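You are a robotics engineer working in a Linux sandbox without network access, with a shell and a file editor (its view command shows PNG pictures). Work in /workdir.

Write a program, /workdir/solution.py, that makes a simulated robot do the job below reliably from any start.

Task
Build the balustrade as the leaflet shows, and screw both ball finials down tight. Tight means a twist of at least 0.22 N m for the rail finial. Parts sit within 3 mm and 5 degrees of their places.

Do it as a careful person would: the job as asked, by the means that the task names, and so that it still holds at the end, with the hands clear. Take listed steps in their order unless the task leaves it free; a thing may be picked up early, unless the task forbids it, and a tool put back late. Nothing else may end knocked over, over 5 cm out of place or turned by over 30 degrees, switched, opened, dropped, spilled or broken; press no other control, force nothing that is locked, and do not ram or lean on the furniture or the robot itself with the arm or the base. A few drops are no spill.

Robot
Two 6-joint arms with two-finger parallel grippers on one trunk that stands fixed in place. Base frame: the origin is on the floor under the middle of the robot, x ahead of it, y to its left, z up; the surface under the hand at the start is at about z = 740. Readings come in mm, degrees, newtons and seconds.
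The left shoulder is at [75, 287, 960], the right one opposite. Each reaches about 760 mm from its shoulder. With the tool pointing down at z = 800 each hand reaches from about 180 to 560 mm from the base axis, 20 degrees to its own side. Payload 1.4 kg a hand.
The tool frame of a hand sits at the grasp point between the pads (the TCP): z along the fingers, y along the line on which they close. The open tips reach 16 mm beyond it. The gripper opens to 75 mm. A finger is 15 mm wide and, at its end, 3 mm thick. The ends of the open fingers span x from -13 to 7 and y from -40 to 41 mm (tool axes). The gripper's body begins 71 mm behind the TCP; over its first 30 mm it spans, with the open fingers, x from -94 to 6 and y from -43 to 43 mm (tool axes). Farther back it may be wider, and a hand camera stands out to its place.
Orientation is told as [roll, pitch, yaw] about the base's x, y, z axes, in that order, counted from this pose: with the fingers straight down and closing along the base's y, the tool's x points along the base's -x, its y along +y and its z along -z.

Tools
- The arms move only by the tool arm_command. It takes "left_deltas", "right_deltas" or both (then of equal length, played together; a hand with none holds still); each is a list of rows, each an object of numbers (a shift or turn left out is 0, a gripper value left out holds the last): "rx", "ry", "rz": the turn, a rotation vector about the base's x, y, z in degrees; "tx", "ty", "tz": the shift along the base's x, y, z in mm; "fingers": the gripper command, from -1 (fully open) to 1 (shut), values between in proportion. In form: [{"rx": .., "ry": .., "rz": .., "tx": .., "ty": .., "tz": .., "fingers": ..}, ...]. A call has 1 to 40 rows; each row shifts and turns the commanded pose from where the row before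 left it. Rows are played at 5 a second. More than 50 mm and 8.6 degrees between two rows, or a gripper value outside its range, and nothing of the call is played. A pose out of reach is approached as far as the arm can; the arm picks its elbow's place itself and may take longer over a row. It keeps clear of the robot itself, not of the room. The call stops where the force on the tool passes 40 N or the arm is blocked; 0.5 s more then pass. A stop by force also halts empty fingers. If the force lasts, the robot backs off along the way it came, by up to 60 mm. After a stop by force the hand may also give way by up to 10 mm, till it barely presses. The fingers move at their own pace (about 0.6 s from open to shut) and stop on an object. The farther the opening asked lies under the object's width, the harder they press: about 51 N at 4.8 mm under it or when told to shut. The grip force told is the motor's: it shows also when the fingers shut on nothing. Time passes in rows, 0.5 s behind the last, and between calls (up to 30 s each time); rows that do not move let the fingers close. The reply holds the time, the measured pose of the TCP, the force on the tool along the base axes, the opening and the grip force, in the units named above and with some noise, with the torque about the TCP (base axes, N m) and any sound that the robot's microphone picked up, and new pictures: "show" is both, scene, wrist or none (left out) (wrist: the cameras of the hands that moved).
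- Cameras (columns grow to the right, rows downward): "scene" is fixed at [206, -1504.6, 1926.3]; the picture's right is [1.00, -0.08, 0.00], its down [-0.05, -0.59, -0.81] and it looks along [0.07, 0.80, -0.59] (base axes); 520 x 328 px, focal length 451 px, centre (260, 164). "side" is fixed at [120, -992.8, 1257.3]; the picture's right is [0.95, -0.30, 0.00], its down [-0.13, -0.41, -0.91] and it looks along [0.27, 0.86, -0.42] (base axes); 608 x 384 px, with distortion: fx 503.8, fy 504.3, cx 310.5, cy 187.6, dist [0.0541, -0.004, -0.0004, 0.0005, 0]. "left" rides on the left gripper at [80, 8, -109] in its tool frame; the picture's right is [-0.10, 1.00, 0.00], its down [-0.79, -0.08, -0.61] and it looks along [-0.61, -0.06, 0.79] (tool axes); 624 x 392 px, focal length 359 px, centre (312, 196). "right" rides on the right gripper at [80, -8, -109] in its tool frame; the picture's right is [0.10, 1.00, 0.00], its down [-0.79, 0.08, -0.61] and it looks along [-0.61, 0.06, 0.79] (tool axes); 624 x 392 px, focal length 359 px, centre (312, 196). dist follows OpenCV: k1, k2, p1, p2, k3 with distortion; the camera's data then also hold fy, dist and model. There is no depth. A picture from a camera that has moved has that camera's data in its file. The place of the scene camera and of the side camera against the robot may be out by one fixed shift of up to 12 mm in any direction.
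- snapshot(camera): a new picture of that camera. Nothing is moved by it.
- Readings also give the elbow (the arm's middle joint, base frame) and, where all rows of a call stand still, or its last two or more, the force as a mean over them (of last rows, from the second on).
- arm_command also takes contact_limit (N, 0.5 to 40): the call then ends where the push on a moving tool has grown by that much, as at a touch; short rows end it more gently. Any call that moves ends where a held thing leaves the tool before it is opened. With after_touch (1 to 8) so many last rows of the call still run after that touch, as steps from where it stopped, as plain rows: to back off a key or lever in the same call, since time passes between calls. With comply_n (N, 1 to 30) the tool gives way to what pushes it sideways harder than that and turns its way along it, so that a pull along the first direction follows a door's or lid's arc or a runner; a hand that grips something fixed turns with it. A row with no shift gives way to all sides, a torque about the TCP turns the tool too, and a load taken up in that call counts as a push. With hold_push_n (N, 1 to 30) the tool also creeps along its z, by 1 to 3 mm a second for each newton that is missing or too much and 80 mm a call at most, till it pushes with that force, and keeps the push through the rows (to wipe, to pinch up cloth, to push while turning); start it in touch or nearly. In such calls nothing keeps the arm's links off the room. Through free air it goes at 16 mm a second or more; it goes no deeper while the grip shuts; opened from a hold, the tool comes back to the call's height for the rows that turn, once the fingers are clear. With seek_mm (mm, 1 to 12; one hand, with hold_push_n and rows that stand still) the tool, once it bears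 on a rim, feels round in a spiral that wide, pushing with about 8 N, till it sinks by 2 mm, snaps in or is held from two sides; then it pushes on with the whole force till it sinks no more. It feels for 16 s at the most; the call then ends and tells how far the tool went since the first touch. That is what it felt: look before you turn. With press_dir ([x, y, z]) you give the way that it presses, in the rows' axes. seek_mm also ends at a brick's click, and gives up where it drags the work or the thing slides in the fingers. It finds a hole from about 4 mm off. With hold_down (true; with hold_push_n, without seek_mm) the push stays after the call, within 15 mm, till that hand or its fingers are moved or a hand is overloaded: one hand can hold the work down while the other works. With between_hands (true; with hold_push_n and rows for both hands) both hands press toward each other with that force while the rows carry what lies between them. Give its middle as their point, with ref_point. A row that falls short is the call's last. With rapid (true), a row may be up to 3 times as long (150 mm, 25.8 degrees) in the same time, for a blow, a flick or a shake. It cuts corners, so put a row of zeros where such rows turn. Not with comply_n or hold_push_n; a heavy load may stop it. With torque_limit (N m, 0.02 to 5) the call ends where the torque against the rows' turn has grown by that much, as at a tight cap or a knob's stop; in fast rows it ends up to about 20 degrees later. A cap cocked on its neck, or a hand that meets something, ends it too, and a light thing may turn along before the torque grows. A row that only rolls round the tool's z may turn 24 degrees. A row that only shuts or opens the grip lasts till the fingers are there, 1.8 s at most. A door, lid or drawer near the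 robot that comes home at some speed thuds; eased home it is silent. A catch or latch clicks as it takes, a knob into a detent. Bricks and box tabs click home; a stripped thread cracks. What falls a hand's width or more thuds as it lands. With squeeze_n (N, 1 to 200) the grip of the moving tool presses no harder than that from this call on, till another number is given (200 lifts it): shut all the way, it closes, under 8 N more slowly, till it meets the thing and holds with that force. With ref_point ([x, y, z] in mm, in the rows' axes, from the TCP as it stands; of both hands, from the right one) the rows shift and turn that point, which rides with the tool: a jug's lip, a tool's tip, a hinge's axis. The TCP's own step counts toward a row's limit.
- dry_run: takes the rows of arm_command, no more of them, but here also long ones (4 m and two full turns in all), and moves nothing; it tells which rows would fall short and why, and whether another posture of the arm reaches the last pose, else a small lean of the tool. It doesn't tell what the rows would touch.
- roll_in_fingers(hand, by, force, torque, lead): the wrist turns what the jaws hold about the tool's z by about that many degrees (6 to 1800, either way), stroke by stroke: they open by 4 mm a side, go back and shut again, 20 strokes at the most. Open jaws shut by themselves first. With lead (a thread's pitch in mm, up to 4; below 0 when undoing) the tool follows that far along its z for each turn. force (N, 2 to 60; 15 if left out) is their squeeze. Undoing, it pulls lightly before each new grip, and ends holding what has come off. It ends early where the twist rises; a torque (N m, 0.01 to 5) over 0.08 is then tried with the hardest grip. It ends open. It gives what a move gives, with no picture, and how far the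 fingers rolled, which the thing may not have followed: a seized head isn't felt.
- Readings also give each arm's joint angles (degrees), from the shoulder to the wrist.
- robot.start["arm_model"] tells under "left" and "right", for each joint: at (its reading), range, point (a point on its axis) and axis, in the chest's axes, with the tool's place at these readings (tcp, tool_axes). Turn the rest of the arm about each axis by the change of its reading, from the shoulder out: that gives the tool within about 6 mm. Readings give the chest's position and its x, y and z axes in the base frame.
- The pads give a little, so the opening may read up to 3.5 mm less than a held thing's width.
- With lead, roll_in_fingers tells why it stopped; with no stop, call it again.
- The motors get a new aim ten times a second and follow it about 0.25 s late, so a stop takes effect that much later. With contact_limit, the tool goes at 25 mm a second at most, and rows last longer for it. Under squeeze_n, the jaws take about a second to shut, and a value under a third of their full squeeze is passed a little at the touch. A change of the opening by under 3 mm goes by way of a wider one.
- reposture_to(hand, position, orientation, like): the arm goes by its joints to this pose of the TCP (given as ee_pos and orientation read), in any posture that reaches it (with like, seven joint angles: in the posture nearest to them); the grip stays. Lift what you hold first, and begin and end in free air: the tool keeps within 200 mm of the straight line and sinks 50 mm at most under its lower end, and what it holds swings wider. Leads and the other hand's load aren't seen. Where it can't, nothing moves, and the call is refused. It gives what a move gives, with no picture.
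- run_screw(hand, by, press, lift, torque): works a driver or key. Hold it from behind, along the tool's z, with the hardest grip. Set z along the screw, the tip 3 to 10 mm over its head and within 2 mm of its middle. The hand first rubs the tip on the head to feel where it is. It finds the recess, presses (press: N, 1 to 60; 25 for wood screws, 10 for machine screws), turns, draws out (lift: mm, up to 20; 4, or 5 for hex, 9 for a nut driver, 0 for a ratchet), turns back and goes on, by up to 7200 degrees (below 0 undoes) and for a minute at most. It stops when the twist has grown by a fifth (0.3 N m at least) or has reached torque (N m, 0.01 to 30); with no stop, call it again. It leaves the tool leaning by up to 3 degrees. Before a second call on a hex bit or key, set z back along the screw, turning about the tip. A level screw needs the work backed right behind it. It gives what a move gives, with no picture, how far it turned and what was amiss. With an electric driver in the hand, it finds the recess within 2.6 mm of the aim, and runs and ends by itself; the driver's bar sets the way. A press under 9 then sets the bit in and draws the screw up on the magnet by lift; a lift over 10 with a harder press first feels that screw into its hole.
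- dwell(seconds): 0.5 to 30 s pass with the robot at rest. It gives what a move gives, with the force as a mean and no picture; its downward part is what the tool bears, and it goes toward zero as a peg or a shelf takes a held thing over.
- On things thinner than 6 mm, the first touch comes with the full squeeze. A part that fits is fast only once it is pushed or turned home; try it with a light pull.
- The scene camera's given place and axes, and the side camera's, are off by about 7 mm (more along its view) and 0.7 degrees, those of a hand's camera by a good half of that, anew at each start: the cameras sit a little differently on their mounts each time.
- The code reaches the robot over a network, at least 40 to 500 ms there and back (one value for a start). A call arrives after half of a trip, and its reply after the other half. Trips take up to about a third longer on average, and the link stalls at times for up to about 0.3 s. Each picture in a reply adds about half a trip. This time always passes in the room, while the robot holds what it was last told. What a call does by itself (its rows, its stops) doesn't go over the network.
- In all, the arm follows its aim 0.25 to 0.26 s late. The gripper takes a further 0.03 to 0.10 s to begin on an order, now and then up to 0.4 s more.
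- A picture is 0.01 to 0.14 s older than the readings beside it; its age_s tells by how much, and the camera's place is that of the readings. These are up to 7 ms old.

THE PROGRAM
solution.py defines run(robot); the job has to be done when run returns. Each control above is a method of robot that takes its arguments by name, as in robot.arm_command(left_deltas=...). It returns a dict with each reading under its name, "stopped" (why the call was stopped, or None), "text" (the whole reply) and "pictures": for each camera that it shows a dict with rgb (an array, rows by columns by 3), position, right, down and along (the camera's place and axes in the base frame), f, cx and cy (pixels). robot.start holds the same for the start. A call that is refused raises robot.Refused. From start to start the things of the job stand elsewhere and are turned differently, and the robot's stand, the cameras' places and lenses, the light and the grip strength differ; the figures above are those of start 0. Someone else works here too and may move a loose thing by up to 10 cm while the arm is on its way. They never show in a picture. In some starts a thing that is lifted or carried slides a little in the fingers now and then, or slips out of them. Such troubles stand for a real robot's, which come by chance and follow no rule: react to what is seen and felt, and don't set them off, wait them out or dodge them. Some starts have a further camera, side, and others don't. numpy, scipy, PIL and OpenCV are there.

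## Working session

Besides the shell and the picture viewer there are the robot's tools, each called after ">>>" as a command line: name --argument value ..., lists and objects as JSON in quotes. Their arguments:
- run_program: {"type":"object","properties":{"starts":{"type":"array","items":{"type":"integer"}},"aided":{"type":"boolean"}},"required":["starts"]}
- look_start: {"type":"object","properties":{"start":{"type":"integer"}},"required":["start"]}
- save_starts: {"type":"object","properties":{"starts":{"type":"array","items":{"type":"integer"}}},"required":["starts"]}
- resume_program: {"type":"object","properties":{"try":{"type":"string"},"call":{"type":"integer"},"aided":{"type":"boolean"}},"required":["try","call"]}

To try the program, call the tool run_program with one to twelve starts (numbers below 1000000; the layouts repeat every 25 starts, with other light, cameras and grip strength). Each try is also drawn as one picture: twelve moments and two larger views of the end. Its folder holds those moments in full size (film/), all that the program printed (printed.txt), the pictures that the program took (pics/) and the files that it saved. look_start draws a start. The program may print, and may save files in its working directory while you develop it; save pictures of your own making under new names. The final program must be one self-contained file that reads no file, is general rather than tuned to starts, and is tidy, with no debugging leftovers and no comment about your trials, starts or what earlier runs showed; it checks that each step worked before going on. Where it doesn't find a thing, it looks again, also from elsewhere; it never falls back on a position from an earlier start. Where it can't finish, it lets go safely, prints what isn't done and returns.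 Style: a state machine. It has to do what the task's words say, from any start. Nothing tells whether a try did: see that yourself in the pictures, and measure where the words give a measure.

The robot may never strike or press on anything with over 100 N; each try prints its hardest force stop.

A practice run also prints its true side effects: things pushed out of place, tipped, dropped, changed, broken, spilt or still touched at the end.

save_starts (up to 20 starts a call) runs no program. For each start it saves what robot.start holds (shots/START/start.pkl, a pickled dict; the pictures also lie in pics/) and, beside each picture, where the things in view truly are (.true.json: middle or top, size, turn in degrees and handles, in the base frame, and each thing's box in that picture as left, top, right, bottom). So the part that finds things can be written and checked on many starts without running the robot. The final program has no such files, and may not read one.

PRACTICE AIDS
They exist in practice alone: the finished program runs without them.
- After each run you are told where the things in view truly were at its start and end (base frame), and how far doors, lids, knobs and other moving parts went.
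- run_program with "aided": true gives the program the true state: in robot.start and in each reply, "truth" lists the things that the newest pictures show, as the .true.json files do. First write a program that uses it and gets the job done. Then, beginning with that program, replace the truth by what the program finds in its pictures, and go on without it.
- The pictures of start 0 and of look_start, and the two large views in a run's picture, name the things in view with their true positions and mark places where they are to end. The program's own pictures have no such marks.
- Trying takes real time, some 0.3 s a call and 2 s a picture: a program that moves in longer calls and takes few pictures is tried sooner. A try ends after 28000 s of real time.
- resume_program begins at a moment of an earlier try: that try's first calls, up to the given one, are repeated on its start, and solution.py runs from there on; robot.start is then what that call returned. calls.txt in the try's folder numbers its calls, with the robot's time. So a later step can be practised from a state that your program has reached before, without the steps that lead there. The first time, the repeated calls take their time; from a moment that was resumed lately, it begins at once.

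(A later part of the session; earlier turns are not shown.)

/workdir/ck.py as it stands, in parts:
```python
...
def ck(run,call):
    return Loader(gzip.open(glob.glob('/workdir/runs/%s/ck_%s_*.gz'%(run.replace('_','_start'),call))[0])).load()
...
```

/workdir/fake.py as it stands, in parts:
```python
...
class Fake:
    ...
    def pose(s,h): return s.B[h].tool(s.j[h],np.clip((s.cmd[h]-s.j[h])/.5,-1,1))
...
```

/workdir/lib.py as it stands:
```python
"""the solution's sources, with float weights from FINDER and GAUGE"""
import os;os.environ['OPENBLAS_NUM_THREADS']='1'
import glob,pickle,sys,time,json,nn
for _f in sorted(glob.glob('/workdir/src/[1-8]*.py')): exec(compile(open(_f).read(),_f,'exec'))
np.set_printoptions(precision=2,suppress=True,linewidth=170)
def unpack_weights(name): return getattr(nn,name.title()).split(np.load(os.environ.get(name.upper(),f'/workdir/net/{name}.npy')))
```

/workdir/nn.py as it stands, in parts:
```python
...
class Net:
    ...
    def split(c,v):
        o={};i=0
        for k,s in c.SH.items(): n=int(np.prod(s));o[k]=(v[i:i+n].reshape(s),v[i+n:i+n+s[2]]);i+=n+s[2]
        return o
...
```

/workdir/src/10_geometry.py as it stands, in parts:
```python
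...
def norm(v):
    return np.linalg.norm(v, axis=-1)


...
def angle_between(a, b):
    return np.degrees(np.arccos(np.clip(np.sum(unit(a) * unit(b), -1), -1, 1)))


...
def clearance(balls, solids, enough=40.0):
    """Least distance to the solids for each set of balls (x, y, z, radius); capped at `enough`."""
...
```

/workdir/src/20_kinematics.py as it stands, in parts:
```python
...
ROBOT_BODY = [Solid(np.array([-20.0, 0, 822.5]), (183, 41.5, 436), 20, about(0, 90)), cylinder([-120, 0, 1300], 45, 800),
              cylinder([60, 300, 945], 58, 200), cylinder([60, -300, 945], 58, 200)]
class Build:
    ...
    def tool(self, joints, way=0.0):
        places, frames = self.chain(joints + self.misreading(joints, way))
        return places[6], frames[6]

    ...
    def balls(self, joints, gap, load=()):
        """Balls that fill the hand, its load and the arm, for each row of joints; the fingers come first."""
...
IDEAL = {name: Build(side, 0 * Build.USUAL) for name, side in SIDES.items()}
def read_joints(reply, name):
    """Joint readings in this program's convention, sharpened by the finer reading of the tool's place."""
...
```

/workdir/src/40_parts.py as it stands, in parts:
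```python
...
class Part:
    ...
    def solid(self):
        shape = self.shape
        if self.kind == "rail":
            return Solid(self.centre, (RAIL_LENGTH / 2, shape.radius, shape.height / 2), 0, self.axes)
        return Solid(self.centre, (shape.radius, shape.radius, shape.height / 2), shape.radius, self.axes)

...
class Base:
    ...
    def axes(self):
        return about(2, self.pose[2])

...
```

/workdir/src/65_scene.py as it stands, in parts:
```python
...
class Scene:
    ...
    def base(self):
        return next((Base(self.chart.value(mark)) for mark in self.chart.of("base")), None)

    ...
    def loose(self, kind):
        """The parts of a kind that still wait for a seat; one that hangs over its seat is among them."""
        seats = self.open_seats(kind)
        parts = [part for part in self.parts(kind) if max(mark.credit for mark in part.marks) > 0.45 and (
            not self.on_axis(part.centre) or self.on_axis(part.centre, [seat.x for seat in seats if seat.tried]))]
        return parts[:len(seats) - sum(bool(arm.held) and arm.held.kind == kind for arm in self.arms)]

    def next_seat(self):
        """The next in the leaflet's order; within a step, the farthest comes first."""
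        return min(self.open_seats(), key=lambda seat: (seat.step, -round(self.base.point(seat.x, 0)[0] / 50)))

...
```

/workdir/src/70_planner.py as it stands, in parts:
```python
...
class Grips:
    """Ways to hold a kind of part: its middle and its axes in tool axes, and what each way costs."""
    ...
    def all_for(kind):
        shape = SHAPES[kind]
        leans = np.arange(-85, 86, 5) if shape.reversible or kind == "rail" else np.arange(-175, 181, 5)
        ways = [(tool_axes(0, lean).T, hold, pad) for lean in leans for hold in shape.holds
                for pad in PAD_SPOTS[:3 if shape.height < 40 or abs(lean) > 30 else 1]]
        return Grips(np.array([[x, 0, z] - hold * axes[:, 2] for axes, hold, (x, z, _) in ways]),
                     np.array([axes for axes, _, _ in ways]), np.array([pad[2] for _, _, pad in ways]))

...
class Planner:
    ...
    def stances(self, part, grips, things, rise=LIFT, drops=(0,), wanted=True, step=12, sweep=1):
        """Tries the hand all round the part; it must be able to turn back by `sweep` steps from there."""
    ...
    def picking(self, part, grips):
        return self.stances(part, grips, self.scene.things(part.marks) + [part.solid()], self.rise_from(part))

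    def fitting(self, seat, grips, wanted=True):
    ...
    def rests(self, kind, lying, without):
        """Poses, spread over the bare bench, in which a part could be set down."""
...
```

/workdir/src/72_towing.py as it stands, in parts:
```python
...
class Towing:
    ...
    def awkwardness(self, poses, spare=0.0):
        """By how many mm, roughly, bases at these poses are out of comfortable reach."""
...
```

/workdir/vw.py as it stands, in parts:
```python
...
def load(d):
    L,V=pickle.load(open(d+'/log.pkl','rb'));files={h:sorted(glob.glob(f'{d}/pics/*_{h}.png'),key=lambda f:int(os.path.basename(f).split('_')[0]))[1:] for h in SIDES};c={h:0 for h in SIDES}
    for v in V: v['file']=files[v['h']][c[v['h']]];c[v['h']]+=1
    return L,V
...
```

```bash
cd /workdir && cat lg.py held.py vw.py; grep -v SEARCH runs/017_start130/dev.txt | tail -9 | cut -c1-220; echo; grep -A12 "1124\|PICK collar" runs/017_start143/dev.txt | cut -c1-200 | head -24; ls runs/017_start127 runs/017_start138 | tr '\n' ' '; python3 - <<'EOF'
import pickle,glob
for f in sorted(glob.glob('/workdir/runs/017*/log.pkl')):
    import sys;sys.path.insert(0,'/workdir')
    L,V=pickle.load(open(f,'rb'));print(f[-12:-8],[max(q.get(h+'_finger_force',0) for _,_,_,q,*_ in L) for h in('left','right')],[q['stopped'] for _,_,k,q,*_ in L if q.get('stopped') and 'torque_limit' in k][:1])
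EOF
```

```text
"""lg.py run_start first last [kind] : one line per call"""
from lib import *
L,V=pickle.load(open(glob.glob(f'runs/{sys.argv[1]}*/log.pkl')[0],'rb'));a,b=int(sys.argv[2]),int(sys.argv[3]);kind=sys.argv[4] if len(sys.argv)>4 else None
np.set_printoptions(precision=1);t=0
for n,name,k,r,st,A in L:
    if a<=n<=b and 'clock' in r:
        h=k.get('hand') or('left' if 'left_deltas' in k else 'right');j=read_joints(r,h);cmd,goal,E=A[h];B=Build(SIDES[h],E);p=B.tool(j)[0]
        T=[x for x in r.get('truth') or [] if kind and kind in x['name']];T=min(T,key=lambda x:norm(p-x['centre']),default=None)
        print(n,'%.1fs'%(r['clock']-t),h[0],k.get(h+'_deltas',name),'P' if 'show' in k else '',p,'miss',p-B.tool(goal)[0],'dj',j-goal,'F',np.array(r[h+'_ft_force']).round(),'g',r[h+'_finger_gap'],*(([int(x) for x in T['centre']],T['tilt']) if T else ()),*((j,r['stopped'],[x for x in r['text'].split('\n') if 'reach' in x]) if r['stopped'] or 'reach' in r['text'] else ()))
    t=r.get('clock',t)
from lib import *
np.set_printoptions(precision=0,suppress=True,linewidth=200)
for d in sorted(glob.glob(f'runs/{sys.argv[1]}_*')):
    L,V=pickle.load(open(d+'/log.pkl','rb'))
    for n,name,k,r,st,A in L:
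        if name=='arm_command' and (r['stopped'] or 'out of reach' in r['text']):
            h='left' if 'left_deltas' in k else 'right';o='left' if h=='right' else 'right';cmd,goal,E=A[h]
            print(d[-2:],n,st,h,k[h+'_deltas'],'cmd',cmd,'goal',goal,'j',read_joints(r,h),'p',np.array(r[h+'_ee_pos']),'\n    ',r['stopped'] and r['stopped'][:90],[x[:250] for x in r['text'].split('\n') if 'reach' in x])
"""vw.py run_start first last [scale] [state]: pictures with sightings (green), marks (red) and truth (blue)"""
from lib import *
def load(d):
    L,V=pickle.load(open(d+'/log.pkl','rb'));files={h:sorted(glob.glob(f'{d}/pics/*_{h}.png'),key=lambda f:int(os.path.basename(f).split('_')[0]))[1:] for h in SIDES};c={h:0 for h in SIDES}
    for v in V: v['file']=files[v['h']][c[v['h']]];c[v['h']]+=1
    return L,V
def draw(v,sc=.66,flip=True):
    im=(255*(cv2.imread(v['file'])/255)**.7).astype('B')[::-1,::-1].copy();c,R=Build(SIDES[v['h']],v['E'][int(v['h']=='right')]).camera(v['j'],v['way']);im=cv2.resize(im,None,fx=sc,fy=sc,interpolation=cv2.INTER_AREA)
    P=lambda q:tuple(np.int32(np.clip((-q[:2]/q[2]*359.4+[312,196])*sc,-999,1999)))
    for k,ray,d,b,ax,se,q in v['S']: cv2.circle(im,P(ray),int(SPANS[k]/d*359*sc),(0,255,0));cv2.putText(im,'%s%d'%(k[:3],9.9*q),P(ray),0,.35,(0,255,0))
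    for k,car,val,p,ax,cr,seen,sg in v['marks']:
        q=(p-c)@R
        if k!='base' and q[2]>20: cv2.drawMarker(im,P(q),(0,255,255) if car else (0,0,255),1,7)
    for t in v['truth'] or []:
        q=(t['centre']-c)@R
        if q[2]>20: cv2.circle(im,P(q),2,(255,80,0),-1)
    cv2.putText(im,'%s %d %s'%(v['file'].split('_start')[1].split('/')[0],v['call'],v['h']),(3,12),0,.4,(255,255,255));return im
def sheet(ims,cols=3,out='v/t.png'):
    while len(ims)%cols: ims.append(ims[0]*0)
    cv2.imwrite(out,np.vstack([np.hstack(ims[i:i+cols]) for i in range(0,len(ims),cols)]))
if __name__=='__main__':
    ims=[]
    for a in sys.argv[1:]:
        r,lo,hi=a.split(':');L,V=load(glob.glob('runs/'+r.replace('_','_start'))[0]);ims+=[draw(v,float(os.environ.get('SC',.66))) for v in V if int(lo)<=v['call']<=int(hi)]
    sheet(ims,int(os.environ.get('COLS',3)))
486/199 PICK cup L75 [407. 305. 758.] t103 REST e [ 0.9 -1.9 -0.2] gap 36.5
517/208 SET_DOWN load [-6.9  0.1 -0.2] e [-0.8  1.5 -1.6] seen [0] rel 
541/218 PICK cup L80 [419. 137. 775.] t106 REST e [0.3 2.2 1.7] gap 36.5
568/227 SET_DOWN load [-7.7  0.   0.1] e [1.  4.1 2. ] seen [0] rel 
590/237 PICK cup L75 [417. 136. 774.] t105 REST e [1.5 4.1 1.4] gap 36.5
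600/243 SET_DOWN load [-6.2  0.  -0.1] e [1.4 4.9 1.3] seen [0] rel 
630/259 PICK cup L-35 [420. 132. 772.] t80 REST e [ 2.   0.3 -1. ] gap 36.2
642/265 SET_DOWN load [ 0.2 -0.2  1.8] e [0.3 0.7 2.6] seen [0] rel 
920/366 FINISH Not done: step 4, the cup is not in place. Not done: step 4, the sleeve is not in place. Not done: step 4, the sleeve is not in place. Not done: step 5, the urn is not in place. Not done: step 5, the bead 

1205/514 PICK collar R0 [ 219. -443.  746.] t0 REST e [ 0.2 -0.3  0.2] gap 33.2
1217/520 SET_DOWN load [ 2.2 -0.2 12. ] e [-0.3  1.7  0.2] seen [0] rel 
1237/529 PICK collar R45 [ 240. -225.  761.] t0  e [ 0.2  0.3 -0.1] gap 33.6
1252/537 FIT x125 drop6 load [ 4.4  0.  12.2] e [-1.6  1.   0.1] seen [0] entry true [1.1 3.6] z219 t0 rel true [0.2 1. ] z197 t1
1254/539 CHECK look 193.2 true [0.2 1. ] z194 t0 Step 7: the collar is in place.
1285/549 PICK collar L40 [ 340. -101.  746.] t0  Trouble: the fingers do not get round the collar.
1337/569 PICK collar L40 [ 345. -104.  750.] t0  Trouble: the fingers do not get round the collar.
1383/587 PICK collar L40 [ 355. -107.  746.] t0  Trouble: the left arm was held up: stopped in row 9 (left hand): the force on the tool passed its limit at 40 N (the readings are from after the stop);
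1432/606 PICK collar L40 [ 356. -113.  746.] t0  e [-0.4 -1.  -0.1] gap 33.2
1449/615 FIT x-125 drop0 load [ 3.5  0.  12. ] e [ 1.2 -0.1 -0.1] seen [0] entry true [-0.7 -0.1] z218 t0 rel true [ 1.1 -1.4] z194 t0
1453/617 CHECK look 193.9 true [ 1.1 -1.4] z194 t0 Step 7: the collar is in place.
1484/628 PICK finial R50 [ 393. -200.  778.] t0  e [-1.5  0.6  0.1] gap 34.2
1509/639 FIT x125 drop0 load [1.4 0.1 4.4] e [-0.5  1.1 -0.7] seen [0] entry true [0.2 3.2] z237 t2 rel true [0.2 1. ] z230 t0
1514/641 CHECK look 229.9 true [0.2 1. ] z230 t0 Step 8: the finial is in place.
1844/784 TIGHTEN |0.07 230 103  |0.14 230 35  |0.12 230 -35  |0.10 229 -105  |0.11 229 -175  |0.11 229 116  |0.07 229 46  |0.11 228 -25  |0.09 228 -94  |0.12 228 -165  |0.12 228 125  |0.11 227 55  |0.
1862/792 PICK finial R55 [ 381. -276.  778.] t0  e [nan nan nan] gap 34.0
1883/800 FIT x-125 drop0 load [ 2.2 -0.   3.8] e [nan nan nan] seen [0] entry  rel 
1886/802 CHECK look 229.6  Step 8: the finial is in place.
2121/876 TIGHTEN |0.03 223 175  |0.15 223 175  |0.09 223 175  |0.09 223 175  |0.06 223 175  |0.11 223 175  |0.05 223 175  |0.11 223 175  |0.13 223 175  |0.06 223 175  |0.09 223 175  |0.07 223 175  |0.
runs/017_start127: calls.txt ck_117_273.9.gz ck_137_320.9.gz ck_160_376.9.gz ck_182_432.2.gz ck_213_504.9.gz ck_242_575.3.gz ck_269_637.0.gz ck_300_711.8.gz ck_325_768.0.gz ck_346_811.0.gz ck_42_95.6.gz ck_57_143.3.gz ck_80_195.9.gz dev.txt film film.png log.pkl pics printed.txt solution.py  runs/017_start138: calls.txt ck_117_262.0.gz ck_143_325.3.gz ck_169_392.5.gz ck_192_450.3.gz ck_219_512.7.gz ck_257_595.0.gz ck_281_650.6.gz ck_307_708.5.gz ck_378_867.3.gz ck_402_921.6.gz ck_91_194.7.gz dev.txt film film.png log.pkl pics printed.txt solution.py t125 [51.7, 51.7] ['stopped in row 13 (left hand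): the torque grew by the amount asked; the commanded pose is now the measured one']
t126 [59.0, 58.6] ['stopped in row 11 (left hand): the torque grew by the amount asked; the commanded pose is now the measured one']
t127 [58.6, 58.6] []
t128 [57.7, 57.7] ['stopped in row 17 (right hand): the torque grew by the amount asked; the commanded pose is now the measured one']
t130 [53.5, 53.8] []
t131 [54.9, 55.3] ['stopped in row 14 (left hand): the torque grew by the amount asked; the commanded pose is now the measured one']
t132 [54.8, 54.6] ['stopped in row 21 (left hand): the torque grew by the amount asked; the commanded pose is now the measured one']
t134 [59.7, 59.9] ['stopped in row 5 (right hand): the torque grew by the amount asked; the commanded pose is now the measured one']
t138 [60.9, 60.7] []
t142 [59.9, 59.6] ['stopped in row 22 (right hand): the torque grew by the amount asked; the commanded pose is now the measured one']
t143 [53.8, 53.9] ['stopped in row 5 (right hand): the torque grew by the amount asked; the commanded pose is now the measured one']
t145 [59.7, 59.7] ['stopped in row 8 (left hand): the torque grew by the amount asked; the commanded pose is now the measured one']
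```

```bash
cd /workdir && python3 lg.py 017_start143 544 588 collar | cut -c1-210 | grep -v " P " | head -40; echo; python3 lg.py 017_start134 340 346 sleeve | cut -c1-200; echo; python3 lg.py 017_start132 335 347 "top rail" | cut -c1-200; python3 held.py 017 | grep -v TIGHTEN | grep -A1 "^42\|^43"; python3 ck.py 017_143:539 017_138:402 017_127:346
```

```text
545 1.4s l 3  [334.5 -86.7 766.7] miss [ -2.   10.8 -11.9] dj [ 0.4  0.6  1.9 -1.3 -0.2 -1.5] F [-0. -1.  0.] g 49.6 [340, -102, 746] 0
546 2.5s l 9  [344.9 -99.6 766.1] miss [ 8.3 -2.1  7.5] dj [ 0.6 -0.8  1.3 -3.5  0.2 -0.9] F [-2.  3.  7.] g 49.6 [348, -114, 746] 0
547 2.6s l 10  [333.7 -91.1 755.8] miss [-2.8  6.4 -2.8] dj [ 0.1 -0.2  0.3  1.4 -0.2 -0.4] F [-3.  5. 11.] g 49.4 [346, -106, 746] 0
548 2.6s l 10  [333.  -90.9 755.9] miss [-3.6  6.6 -2.7] dj [-0.1 -0.2  0.3  1.6  0.4 -0.3] F [-4.  5. 12.] g 49.3 [346, -106, 746] 0
549 2.6s l 10  [333.5 -93.7 755.8] miss [-3.1  3.8 -2.7] dj [-0.1  0.   0.1  1.1  0.1  0.1] F [-1.  4.  9.] g 49.4 [346, -106, 746] 0
550 1.5s l 4  [338.  -88.2 757. ] miss [4.5 5.5 1.2] dj [ 0.4 -0.3  0.1  0.4  1.  -0.8] F [-1.  1.  6.] g 61.2 [346, -106, 746] 0
551 1.4s l 4  [340.1 -92.5 786.3] miss [6.7 1.2 0.4] dj [ 0.4 -0.   0.9 -2.5  0.6 -1. ] F [ 1. -2. -3.] g 61.5 [346, -106, 746] 0
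552 1.4s r 4  [ 160.5 -577.3 1148.2] miss [ 1.4  0.2 -0.2] dj [ 0.2  0.   0.  -0.   0.  -0. ] F [ 0.  0. -2.] g 12.0 [346, -106, 746] 0
553 0.9s r 1  [ 160.5 -577.3 1148.3] miss [ 1.4  0.2 -0.1] dj [ 0.2  0.  -0.  -0.   0.  -0. ] F [-0.  1. -2.] g 12.0 [346, -106, 746] 0
554 8.9s l 40  [ 175.7  605.8 1156.4] miss [10.4 13.1  6.4] dj [-1.4  0.9 -0.5 -3.5  0.4 -1.4] F [1. 1. 3.] g 61.5 [590, -69, 934] 0
555 0.9s l 1  [ 165.6  601.9 1143.1] miss [ 0.3  9.2 -7. ] dj [ 0.4  1.1  0.8 -1.7 -0.  -1.2] F [0. 0. 1.] g 61.5 [590, -69, 934] 0
556 5.3s r 23  [ 350.6 -112.   791.4] miss [-2.8  0.5 -1.8] dj [ 0.3  0.1  0.3 -0.  -0.1 -0.2] F [-1. -0.  2.] g 0.0 [346, -106, 746] 0
558 1.5s r 3  [ 350.3 -111.3  791.1] miss [-3.1  1.2 -2.1] dj [ 0.3  0.2  0.3 -0.1  0.2 -0.2] F [-1. -1.  1.] g 0.0 [346, -106, 746] 0
560 1.6s r 3  [ 357.9 -115.5  796.5] miss [-0.   0.2 -1.9] dj [ 0.1  0.1  0.3 -0.5 -0.1 -0.2] F [-1.  0. -1.] g 0.0 [346, -106, 746] 0
562 5.4s r 22  [ 158.8 -579.7 1143.1] miss [-2.7  1.8  0.7] dj [-0.4 -0.2 -0.1  0.5 -0.  -0.3] F [ 1.  1. -3.] g 0.0 [346, -106, 746] 0
563 8.3s l 37  [343.5 -88.8 794.9] miss [  1.9  12.1 -13. ] dj [ 0.9  0.8  1.5 -0.8 -0.2 -1.1] F [-0. -0.  2.] g 50.4 [346, -106, 746] 0
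565 1.4s l 3  [343.7 -91.3 767.8] miss [  0.7  10.6 -11. ] dj [ 0.8  0.6  1.6 -1.1 -0.6 -0.9] F [-0. -0.  2.] g 50.4 [346, -106, 746] 0
566 2.4s l 9  [ 351.9 -103.6  766.5] miss [ 8.9 -1.8  7.8] dj [ 0.6 -0.8  1.2 -3.3  0.2 -1. ] F [-2.  3.  7.] g 50.3 [353, -117, 746] 0
567 2.6s l 10  [338.9 -97.2 756.1] miss [-4.1  4.6 -2.7] dj [-0.2 -0.2  0.6  0.8  0.2 -0.1] F [-2.  4.  8.] g 50.3 [352, -110, 746] 0
568 2.7s l 10  [340.  -93.9 756.2] miss [-3.   8.  -2.6] dj [ 0.  -0.3  0.3  1.9  0.4 -0.4] F [-2.  5. 10.] g 50.1 [355, -108, 746] 0
569 2.6s l 10  [341.2 -98.7 755.9] miss [-1.8  3.2 -2.9] dj [-0.1  0.3 -0.3  1.4  0.3  0.2] F [-2.  4. 10.] g 50.1 [355, -108, 746] 0
570 1.4s l 4  [346.  -93.2 757.3] miss [4.8 5.5 1.4] dj [ 0.4 -0.3  0.4  0.   1.  -0.9] F [-0.  0.  6.] g 61.9 [355, -108, 746] 0
571 1.5s l 4  [346.7 -96.  785. ] miss [ 5.5  2.8 -0.9] dj [ 0.4 -0.   1.1 -2.2  0.5 -1. ] F [ 0. -2. -2.] g 62.2 [355, -108, 746] 0
572 1.4s r 4  [ 157.3 -579.5 1145. ] miss [ 0.3  0.  -0.1] dj [-0.   0.   0.  -0.   0.1 -0.1] F [ 0.  0. -0.] g 12.0 [355, -108, 746] 0
573 0.8s r 1  [ 157.3 -579.5 1145. ] miss [ 0.3 -0.  -0.1] dj [-0.   0.   0.  -0.   0.1 -0.1] F [ 1.  1. -1.] g 12.0 [355, -108, 746] 0
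574 8.0s l 35  [ 166.8  602.3 1139.1] miss [  1.3   9.6 -11.3] dj [ 0.1  1.6  1.1 -1.6  0.1 -1.4] F [ 1. -1.  1.] g 62.2 [590, -69, 934] 0
575 5.5s r 24  [ 357.5 -113.6  791.1] miss [-2.   3.7 -2.3] dj [ 0.3  0.6 -0.2 -0.   0.7 -0.5] F [ 0. -0.  1.] g 0.0 [355, -108, 746] 0
577 1.9s r 5  [ 355.2 -116.2  791.9] miss [-1.4  3.6 -1.4] dj [ 0.4  0.4 -0.1 -0.2  0.6 -0.4] F [ 3.  2. -0.] g 0.0 [355, -108, 746] 0
579 1.9s r 5  [412.7 -94.1 778.6] miss [-1.  -0.1 -3.8] dj [ 0.1  0.3  0.5 -0.8 -0.  -0.2] F [-3. -1.  1.] g 0.0 [355, -108, 746] 0
581 5.7s r 24  [ 161.7 -579.6 1142.7] miss [0.4 2.  0.5] dj [ 0.2 -0.6  0.5 -0.3 -0.2 -1. ] F [-0. -0. -1.] g 0.0 [355, -108, 746] 0
582 8.0s l 35  [352.3 -93.7 791.8] miss [  0.3  10.  -12.2] dj [ 0.5  0.6  2.  -1.8 -0.  -1.8] F [ 0. -1.  2.] g 50.1 [355, -108, 746] 0
584 1.4s l 3  [349.8 -92.9 767.7] miss [ -1.9  10.9 -11.3] dj [ 0.3  0.4  2.1 -1.5  0.2 -1.9] F [-0.  0.  2.] g 50.1 [355, -108, 746] 0
585 2.5s l 9  [ 360.3 -105.4  767.3] miss [ 8.6 -1.6  8.3] dj [ 0.6 -1.   1.5 -3.6  0.1 -0.9] F [-1.  2.  7.] g 50.0 [360, -119, 746] 0
586 2.3s l 10  [348.1 -97.6 757.1] miss [-3.6  6.2 -1.9] dj [ 0.  -0.4  0.3  1.7 -0.1 -0.6] F [-1.  2.  6.] g 50.0 [356, -113, 746] 0 [-55.7  44.1  13.3 -94.8   7.3   2.6] stopped in row 9 (left hand): the forc
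587 0.8s l reposture_to  [348.3 -97.4 757.2] miss [0.3 0.2 0.1] dj [ 0. -0. -0.  0.  0. -0.] F [-1.  2.  3.] g 50.0 [356, -113, 746] 0
588 1.4s l 4  [350.3 -95.7 757.9] miss [2.  1.7 0.7] dj [ 0.1 -0.1 -0.   0.2  0.5 -0.1] F [-1.  2.  2.] g 61.9 [356, -113, 746] 0

340 0.7s l 1 P [529.2 349.7 820.1] miss [2.4 1.8 1.6] dj [ 0.2  0.1 -0.7  0.4 -0.1 -0.2] F [2. 0. 2.] g 37.9 [527, 347, 763] 0
341 1.4s l 3  [526.7 348.6 792.2] miss [-0.2  0.7 -1.3] dj [ 0.1  0.2 -0.4  0.7 -0.2 -0.1] F [-0.  0.  2.] g 37.9 [527, 347, 763] 0
342 2.3s l 9  [528.7 349.6 774. ] miss [1.9 1.7 0.5] dj [ 0.3  0.2 -0.4 -0.  -0.4 -0.3] F [ 0. -0.  3.] g 37.9 [527, 347, 763] 0
343 2.4s l 9  [527.5 347.7 773.9] miss [ 0.7 -0.2  0.4] dj [-0.1 -0.  -0.  -0.1  0.  -0.2] F [-0. -0.  3.] g 37.9 [527, 347, 763] 0
344 2.4s l 9  [525.3 350.  772.8] miss [-1.5  2.1 -0.7] dj [ 0.5  0.1  0.2 -0.1 -0.5 -0.3] F [ 0. -1.  2.] g 37.9 [527, 347, 763] 0
345 2.4s l 9  [524.  347.  770.2] miss [-2.8 -0.9 -3.2] dj [-0.   0.2  0.   0.8 -0.1 -0.4] F [-0. -1.  2.] g 37.9 [527, 347, 763] 0
346 1.4s l 4  [524.5 347.  770.9] miss [0.4 0.  0.7] dj [-0.  -0.1 -0.  -0.   0.1  0.1] F [-1. -1.  0.] g 50.0 [527, 347, 763] 0

335 2.5s l 9  [503.4  56.9 971.7] miss [ 3.1 -1.6  7.6] dj [ 0.3  0.  -1.1 -0.  -1.3 -0.6] F [ 8. -2. -2.] g 36.0 [502, 58, 967] 2
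336 2.5s l 9  [501.1  58.7 965.5] miss [0.8 0.2 1.4] dj [ 0.2 -0.1  0.  -0.2 -0.5 -0.3] F [ 8. -4. -2.] g 36.0 [500, 60, 956] 1
337 2.4s l 9  [500.8  56.7 965.7] miss [ 0.5 -1.7  1.6] dj [-0.1  0.1 -0.4 -0.  -0.2  0. ] F [ 8. -2. -1.] g 36.0 [500, 59, 956] 0
338 2.5s l 9  [500.7  57.4 966. ] miss [ 0.4 -1.1  1.9] dj [-0.   0.2 -0.7  0.4 -0.2 -0.2] F [ 8. -3. -0.] g 36.0 [500, 59, 956] 0
339 2.4s l 9  [500.9  59.2 965.8] miss [0.6 0.7 1.7] dj [ 0.2 -0.1 -0.1 -0.  -0.3 -0.3] F [ 8. -2. -2.] g 36.0 [500, 61, 956] 0
340 1.7s l 5  [500.7  59.  948.7] miss [ 0.4  0.5 -1.4] dj [ 0.3  0.1  0.5 -0.5 -0.6 -0.3] F [ 7. -3. -1.] g 36.0 [500, 61, 939] 1
341 1.2s l 3  [500.7  59.  934.7] miss [ 0.4  0.6 -0.1] dj [ 0.3 -0.3  0.8 -0.8 -0.6 -0.3] F [ 7. -2. -2.] g 36.0 [500, 61, 925] 1
342 1.3s l 3  [500.5  59.  926.7] miss [0.2 0.5 7.1] dj [ 0.3 -0.3 -0.8  1.  -0.7 -0.3] F [ 1. -0.  3.] g 36.0 [500, 61, 919] 0
343 3.8s l 16  [499.8  56.6 927.8] miss [-0.5 -1.9  8.2] dj [-0.1 -1.   0.2 -0.2 -0.5  0.1] F [ 6. -1.  0.] g 36.0 [500, 60, 919] 1
344 3.9s l 16  [499.7  56.4 927.7] miss [-0.6 -2.1  8.1] dj [-0.  -1.1  0.4 -0.4 -0.7 -0.1] F [ 8. -2.  2.] g 36.0 [500, 60, 919] 1
345 3.8s l 16  [499.6  56.4 927.4] miss [-0.7 -2.   7.8] dj [-0.  -1.   0.4 -0.4 -0.7  0. ] F [ 5. -1.  2.] g 36.0 [500, 60, 919] 1
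346 1.0s l 1  [500.9  57.9 928.4] miss [1.3 1.4 1.1] dj [ 0.2 -0.1  0.  -0.1 -0.1  0.1] F [-2.  0. -4.] g 36.0 [500, 60, 919] 1
347 1.9s l 6  [504.   57.6 991. ] miss [ 3.7 -0.9  8.9] dj [ 0.3 -0.8 -0.  -1.1 -0.8  0. ] F [-8.  1. -6.] g 36.0 [503, 59, 983] 2
42 389 PICK left 11 cmd [-68.  72. -42. -58. -35. -42.] goal [-68.  71. -43. -57. -36. -43.] j [-68.  70. -44. -56. -36. -43.] p [ 219. -280.  780.] 
     None ["left hand out of reach, approached as far as the arm can: row 9 (row 9: the arm would meet the robot's body; short by 3.0 mm and 0.0 degrees)"]
--
43 101 FIT right 23 cmd [ 67.  55. -24. -83. -35. -34.] goal [ 21.  28.  -8. -77.  11.   3.] j [ 61.  42. -23. -95. -25. -27.] p [ 424.  259. 1039.] 
     stopped in row 9 (right hand): the held thing left the tool; the commanded pose is now the []
43 586 PICK left 10 cmd [-56.  46.  14. -98.   8.   4.] goal [-56.  45.  13. -96.   7.   3.] j [-56.  44.  13. -95.   7.   3.] p [355. -99. 758.] 
     stopped in row 9 (left hand): the force on the tool passed its limit at 40 N (the readings []
```

View /workdir/v/t.png

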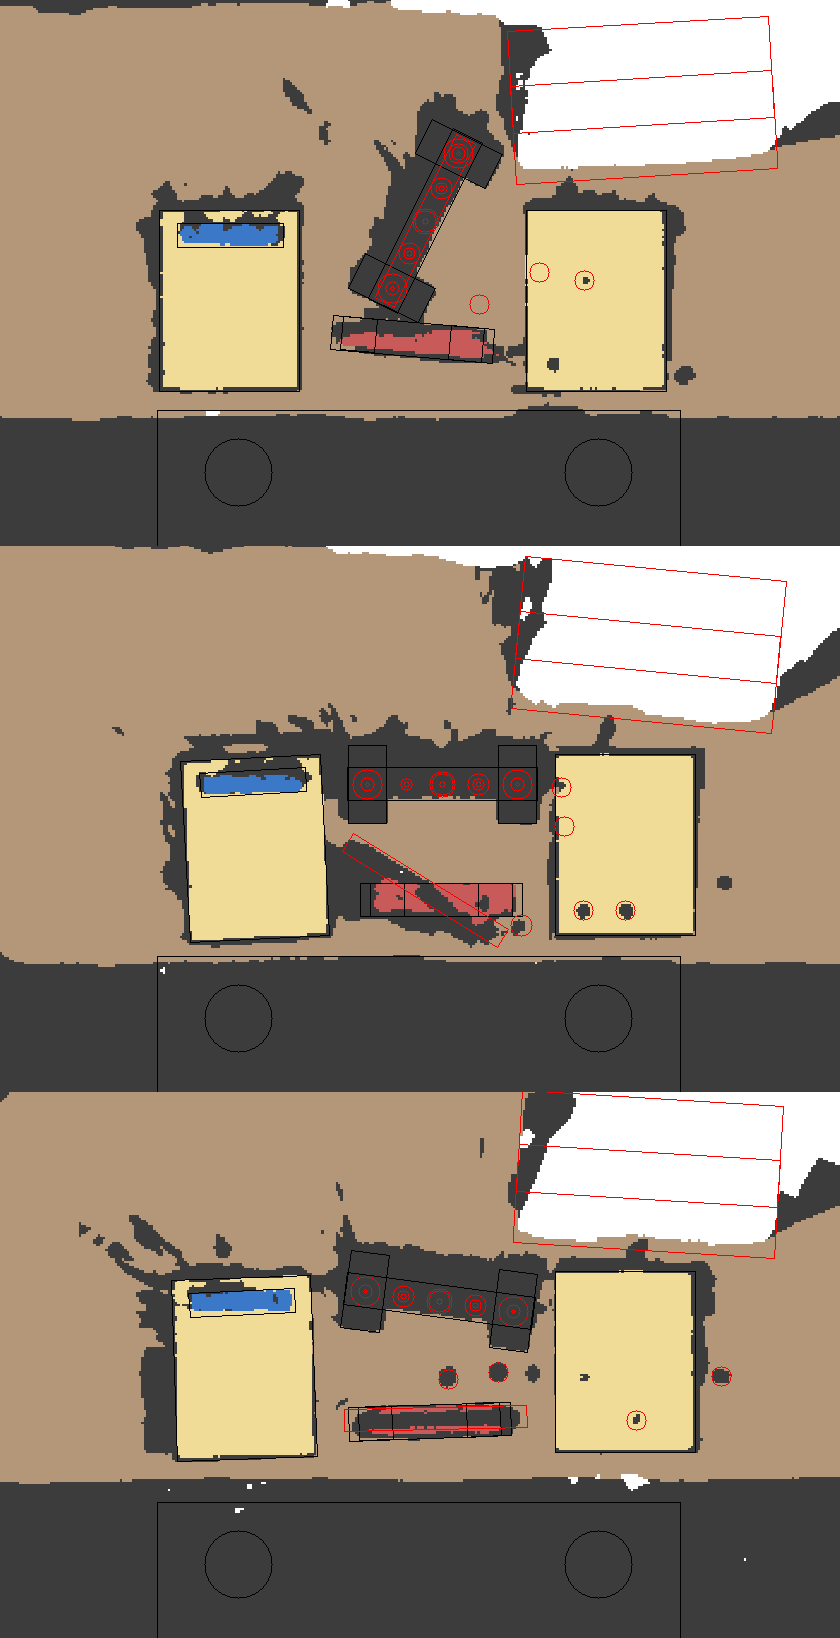

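```bash
cd /workdir && cat > sync.py <<'EOF'
from lib import *
np.set_printoptions(precision=1)
for d in sorted(glob.glob(f'runs/{sys.argv[1]}*')):
    L,V=pickle.load(open(d+'/log.pkl','rb'));last={};o=[]
    for n,name,k,r,st,A in L:
        if name=='arm_command' and 'show' in k:
            h='left' if 'left_deltas' in k else 'right';j=read_joints(r,h);cmd,goal,E=A[h];m=norm(IDEAL[h].tool(j)[0]-IDEAL[h].tool(goal)[0])
            if m>8: o.append('%d%s:%.0f'%(n,h[0],m))
    print(d[-3:],*o)
EOF
python3 sync.py 017; python3 lg.py 017_start143 470 544 | grep " l " | cut -c1-150 | tail -32
```

```text
125 12l:10
126 401r:8
127 150l:8 188r:11
128
130
131 33r:8 372r:8
132 237r:9 329l:11 377l:10 401l:8
134 182r:9 184l:11
138 293l:10
142 411l:10
143 110l:9 123l:9 155l:9 157l:11 166l:9 173l:9 175l:10 184l:10 198l:11 200l:11 214l:9 227l:13 229l:9 237l:11 250l:9 252l:11 254l:12 263l:12 276l:11 278l:15 280l:12 288l:11 301l:13 303l:12 305l:13 314l:15 330l:15 332l:14 334l:12 343l:12 359l:11 420l:10 422l:13 471l:10 477l:13 486l:10 503l:12 505l:12 544l:15 564l:18 583l:15 594r:10 596r:10 598r:9 620r:9 630r:9 641r:10
145 387l:9
470 4.8s l 21  [264.5 195.4 800.8] miss [ 1.2  7.4 -7.3] dj [ 1.7  2.  -0.1 -1.  -0.1 -2.8] F [-0.  1.  2.] g 0.0
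471 0.9s l 1 P [265.  195.2 800.7] miss [ 1.7  7.2 -7.5] dj [ 1.7  2.  -0.1 -1.1 -0.1 -2.6] F [1. 1. 2.] g 0.0
472 4.8s l 20  [ 164.6  601.3 1143.1] miss [ 0.8  8.1 -7. ] dj [-0.   0.9  1.  -1.7  0.6 -0.8] F [ 0. -0. -2.] g 0.0
476 7.4s l 32  [285.9  18.  810.3] miss [ 2.3  9.5 -9.7] dj [ 1.   0.4  2.1 -1.9  0.2 -1.9] F [-3.  2.  1.] g 50.5
477 0.8s l 1 P [286.9  16.9 810.6] miss [ 3.3  8.3 -9.4] dj [ 1.   0.4  2.  -2.3  0.2 -1.9] F [-2.  2.  1.] g 50.5
478 1.4s l 3  [284.2  19.1 785.1] miss [ 0.6 10.5 -9.7] dj [ 0.9  0.5  2.1 -1.7  0.2 -1.9] F [-0. -0.  2.] g 50.5
479 2.5s l 9  [284.2  17.6 768.8] miss [ 0.6  9.  -6.1] dj [ 0.7  0.2  1.5 -1.   0.4 -1.4] F [1. 3. 5.] g 50.5
480 2.6s l 10  [283.8   9.8 770.1] miss [ 0.2  1.1 -4.8] dj [-0.2  0.5  0.6 -1.3  0.7 -0. ] F [ 1. -1.  1.] g 50.5
481 2.6s l 10  [284.4   9.2 773.1] miss [ 0.8  0.5 -1.7] dj [ 0.1  0.3  0.1 -0.4  0.1 -0.2] F [ 0. -0.  2.] g 50.5
482 2.4s l 9  [282.5   9.1 773.4] miss [-1.1  0.4 -1.4] dj [-0.1  0.1  0.3 -0.4  0.   0.2] F [1. 0. 2.] g 50.5
483 1.1s l 1  [282.7   9.2 772.8] miss [-0.8  0.6 -2.1] dj [-0.1  0.2  0.4 -0.7  0.1  0.2] F [1. 2. 6.] g 35.8
484 2.0s l 7  [283.8   7.8 824.7] miss [ 0.2 -0.9  4.9] dj [-0.1 -1.2  0.7 -0.7  0.1  0.3] F [ 0.  1. -6.] g 35.8
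485 4.6s l 16  [480.2  -3.  980.9] miss [ 4.6  8.4 -1.2] dj [ 0.8 -2.1  4.2 -3.1  0.4 -1.5] F [-6.  5. -7.] g 35.8
486 0.8s l 1 P [480.   -2.9 980.9] miss [ 4.4  8.5 -1.2] dj [ 0.8 -2.   4.2 -3.   0.4 -1.5] F [-6.  4. -6.] g 35.8
492 2.5s l 9  [478.9  -4.1 963. ] miss [ 3.5  7.1 -2. ] dj [ 0.7 -1.7  3.6 -2.8  0.2 -1.4] F [ 7. -4. -1.] g 35.8
493 2.4s l 9  [476.3  -8.5 972. ] miss [0.9 2.7 6.9] dj [ 0.2 -1.2  0.8 -0.6  0.2 -0.3] F [ 4. -3. -1.] g 35.8
494 2.4s l 9  [475.1 -12.  967.5] miss [-0.3 -0.8  2.4] dj [-0.1 -0.7  0.9 -0.8  0.2  0.1] F [ 6. -4. -1.] g 35.8
495 2.4s l 9  [475.9 -11.2 965.9] miss [0.5 0.1 0.8] dj [ 0.  -0.  -0.1 -0.   0.2  0.4] F [ 6. -4. -1.] g 35.8
496 2.4s l 9  [475.5 -11.9 964.8] miss [ 0.1 -0.7 -0.2] dj [-0.1 -0.   0.2 -0.3  0.1  0.1] F [ 6. -4. -1.] g 35.8
497 1.9s l 6  [474.4 -11.7 945. ] miss [-1.  -0.5 -6.1] dj [-0.2  0.3  0.7 -0.5  0.2  0.2] F [ 6. -5. -1.] g 35.8
498 1.2s l 3  [474.6 -12.3 932.5] miss [-0.8 -1.  -3.3] dj [-0.2  0.5 -0.2  0.2  0.2  0.1] F [ 6. -4. -2.] g 35.8
499 1.2s l 3  [474.4 -12.4 920.4] miss [-1.  -1.2 -0.1] dj [-0.2  0.5 -1.   1.   0.2  0.1] F [2. 0. 6.] g 35.8
500 1.4s l 4  [472.5  -6.7 907.9] miss [ -1.9   5.7 -12.5] dj [ 0.3 -0.1  2.8 -1.7 -0.  -0.6] F [ 3. -3.  1.] g 51.0
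501 1.7s l 5  [476.   -9.1 974.5] miss [ 1.8  3.6 -8.5] dj [ 0.3 -1.7  5.1 -3.8  0.  -0.9] F [-4.  4. -2.] g 51.0
502 3.0s l 12  [425.6  63.9 957. ] miss [-0.1  8.9 -8.4] dj [ 0.8 -1.   3.2 -1.8  0.3 -1.6] F [ 5. -2.  1.] g 0.0
503 0.8s l 1 P [425.7  63.7 957.1] miss [-0.   8.7 -8.3] dj [ 0.8 -1.   3.2 -1.8  0.2 -1.9] F [ 4. -3.  1.] g 0.0
504 2.6s l 7  [549.6  10.7 980.4] miss [-0.5  8.4 -9.2] dj [ 0.7 -1.2  3.9 -2.2 -0.2 -1.6] F [-6.  2. -2.] g 0.0
505 0.8s l 1 P [549.8  10.3 980.9] miss [-0.4  8.1 -8.7] dj [ 0.7 -1.2  3.9 -2.2 -0.3 -1.5] F [-6.  2. -2.] g 0.0
506 6.2s l 26  [ 165.1  602.2 1141.4] miss [ 0.3  9.6 -8.5] dj [ 0.2  1.2  1.  -1.7  0.3 -1.2] F [1. 3. 3.] g 0.0
543 8.0s l 35  [335.8 -87.5 792.3] miss [ -0.6  10.4 -11.4] dj [ 0.5  0.4  2.  -1.6 -0.3 -1.5] F [0. 0. 2.] g 49.6
544 0.8s l 1 P [336.  -87.6 792.3] miss [ -0.4  10.3 -11.4] dj [ 0.6  0.4  2.1 -1.6 -0.3 -1.5] F [-0. -1.  2.] g 49.6
```

```bash
cd /workdir && cat > t.py <<'EOF'
from ck import *
job=ck('017_127',346);S=job.scene;P=job.planner;seat=S.next_seat();part=S.loose('rail')[0];g=Grips.all_for('rail')
a=P.picking(part,g);f=P.fitting(seat,g);lean=np.degrees(np.arctan2(-g.axes[:,0,2],-g.axes[:,2,2])).round()
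print(S.base.pose,job.towing.awkwardness(S.base.pose[None]))
for i in range(2): print([(int(lean[k]),round(a.costs[i,k],1),round(f.costs[i,k],1)) for k in np.flatnonzero(np.isfinite(f.costs[i]))][::2])
print(len(P.rests('rail',True,part.marks)))
job=ck('017_138',402);S=job.scene;P=job.planner;part=S.loose('bead')[0];g=Grips.all_for('bead');print(part.centre)
print('all',P.picking(part,g).costs.min(1),'no things',P.stances(part,g,[part.solid()]).costs.min(1))
fl=S.floors;S.floors=lambda:[TABLE];print('no floors',P.picking(part,g).costs.min(1));S.floors=fl
arm=job.arms[0];j=np.array([[-68,72,-42,-58,-35,-42.]]);b=IDEAL['left'].balls(j,50+28)[0];c=clearance(b[:,None],ROBOT_BODY);print(len(b),np.argsort(c)[:5],np.sort(c)[:5],b[np.argsort(c)[:3]])
EOF
python3 t.py
```

```text
[499.35 -34.42  82.48] [0.]
[]
[(35, np.float64(1.0), np.float64(1.7)), (35, np.float64(1.0), np.float64(1.9)), (35, np.float64(1.0), np.float64(2.2)), (40, np.float64(1.1), np.float64(1.2))]
7
[ 214.68 -171.35  756.77]
all [inf inf] no things [1.05 1.01]
no floors [1.38 1.04]
88 [45 46 47 42 39] [-4.98 -1.75  4.64  5.32 10.35] [[ 166.86 -268.78  856.68   12.  ]
 [ 173.25 -256.25  843.36   12.  ]
 [ 179.64 -243.72  830.03   12.  ]]
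```

```bash
cd /workdir && cat mk.log | tail -3 | cut -c1-200; cat > t.py <<'EOF'
from lib import *
from collections import defaultdict
D=defaultdict(list);E=defaultdict(list)
for d in sorted(glob.glob('runs/017*')):
    L,V=pickle.load(open(d+'/log.pkl','rb'))
    for v in V:
        for k,car,val,p,ax,cr,seen,sg in v.get('marks',[]):
            if car and k in ROUND_KINDS and seen:
                a=angle_between(ax,v['held'][car][2][:,2]);D[k].append(min(a,180-a) if SHAPES[k].reversible else a)
    for l in open(d+'/dev.txt'):
        if ' FIT ' in l and ' e [' in l:
            e=np.array(l.split(' e [')[1].split(']')[0].split(),float);E[kind].append(norm(e))
        if ' PICK ' in l: kind=l.split()[2]
np.set_printoptions(precision=1)
for k in D: print(k,len(D[k]),np.sort(D[k])[-6:],np.median(D[k]).round(1))
for k in E: print(k,np.sort(np.nan_to_num(E[k]))[-6:],np.nanmedian(E[k]).round(1))
EOF
python3 t.py; grep -h "look" runs/017*/dev.txt | grep CHECK | grep -c None; grep -h "look None" runs/017*/dev.txt | cut -c1-100; grep -h WIGGLE runs/017*/dev.txt | cut -c1-200; grep -h "rail is in" runs/017*/dev.txt | cut -c1-80 | head -4
```

```text
runs/017_start142 100 gauge [-0.2  0.5 -0.1 -0.1 -0.  -0. ] per view [0.16 0.16 0.12 0.05 0.05 0.07]
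runs/017_start143 136 gauge [-0.2 -0.3 -0.   0.  -0.  -0. ] per view [0.17 0.3  0.12 0.06 0.04 0.07]
runs/017_start145 110 gauge [ 0.1  0.7  0.  -0.   0.1  0. ] per view [0.21 0.21 0.15 0.05 0.04 0.09]
cover 31 [2.5 2.7 3.  3.2 3.8 8.4] 1.4
cup 18 [ 2.9  3.5  4.3  4.4  6.5 12.6] 2.4
sleeve 24 [2.3 2.7 2.8 3.2 4.3 7. ] 1.7
urn 15 [3.7 3.7 4.  4.1 5.6 8.2] 2.5
bead 21 [2.3 2.4 2.7 3.2 4.1 4.8] 1.6
collar 21 [2.6 2.9 2.9 3.2 4.7 5.7] 2.1
finial 21 [3.4 3.8 4.  4.  5.  7.1] 2.6
cover [1.8 1.9 2.  2.1 2.2 2.4] 1.5
rod [1.6 2.  2.1 2.4 2.8 3.4] 1.1
cup [1.2 1.3 1.3 1.7 1.7 2.3] 1.2
sleeve [1.9 2.1 2.3 2.8 2.8 2.9] 1.0
urn [1.1 1.1 1.3 1.9 1.9 2.1] 1.1
bead [1.4 1.5 1.6 1.6 2.1 2.7] 1.1
rail [2.1 2.4 2.4 2.4 3.5 4.1] 1.9
collar [1.6 1.7 1.9 1.9 1.9 4.8] 1.4
finial [1.1 1.4 1.4 1.4 1.7 1.7] 1.4
0
965/391 FIT x-125 drop0 load [ 6.  -0.1 11.5] e [0.1 4.1 2.4] seen [0] entry true [4.9 0.3] z218 t0 WIGGLE 2 9.5 rel true [0.9 0.5] z194 t1
1029/418 FIT x125 drop0 load [ 2.6 -0.1 14.1] e [-0.2  1.3 -0.4] seen [0] entry true [ 2.  -3.7] z217 t0 WIGGLE 2 9.8 rel true [ 0.1 -1.5] z194 t1
502/196 FIT x60 drop0 load [39.3  0.1 15.3] e [-0.1  0.2  0.4] seen [-1, 'no'] entry  WIGGLE 2 6.9 rel true [0. 1.] z97 t0
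1073/417 FIT x0 drop0 load [0.3 0.1 5.9] e [ 0.5 -0.2 -0.3] seen [0, -1] entry true [-0. -1.] z219 t0 WIGGLE 2 8.7 rel true [0. 0.] z179 t1
815/347 FIT x0 drop0 load [-2.1  0.   1.5] e [1.2 0.1 0.3] seen [0, -1] entry true [-1.  0.] z216 t0 WIGGLE 2 7.0 WIGGLE 3.5 8.2 WIGGLE 5 7.6 Trouble: the rail does not go in.
866/370 FIT x0 drop0 load [-2.3 -0.   3. ] e [1.3 0.7 3.8] seen [0, -1] entry true [-1.  0.] z216 t0 WIGGLE 2 5.0 WIGGLE 3.5 6.5 WIGGLE 5 5.7 Trouble: the rail does not go in.
920/394 FIT x0 drop0 load [-2.7 -0.1  3.7] e [1.1 0.6 2. ] seen [0, -1] entry true [-1.  0.] z217 t0 WIGGLE 2 4.4 WIGGLE 3.5 5.4 WIGGLE 5 5.0 Trouble: the rail does not go in.
1168/483 FIT x0 drop0 load [ 3.2 -0.  11.1] e [-1.  -0.   0.6] seen [0, 0] entry true [3. 0.] z218 t0 WIGGLE 2 4.2 rel true [1. 0.] z179 t0
899/366 CHECK look 178.7 true [-0.1 -1. ] z179 t0 Step 6: the rail is in place.
1083/421 CHECK look 179.3 true [0. 0.] z179 t0 Step 6: the rail is in place.
934/351 CHECK look 178.9 true [-1.  1.] z179 t0 Step 6: the rail is in place.
914/390 CHECK look 178.6 true [-0.5 -0.9] z179 t0 Step 6: the rail is in place.
```

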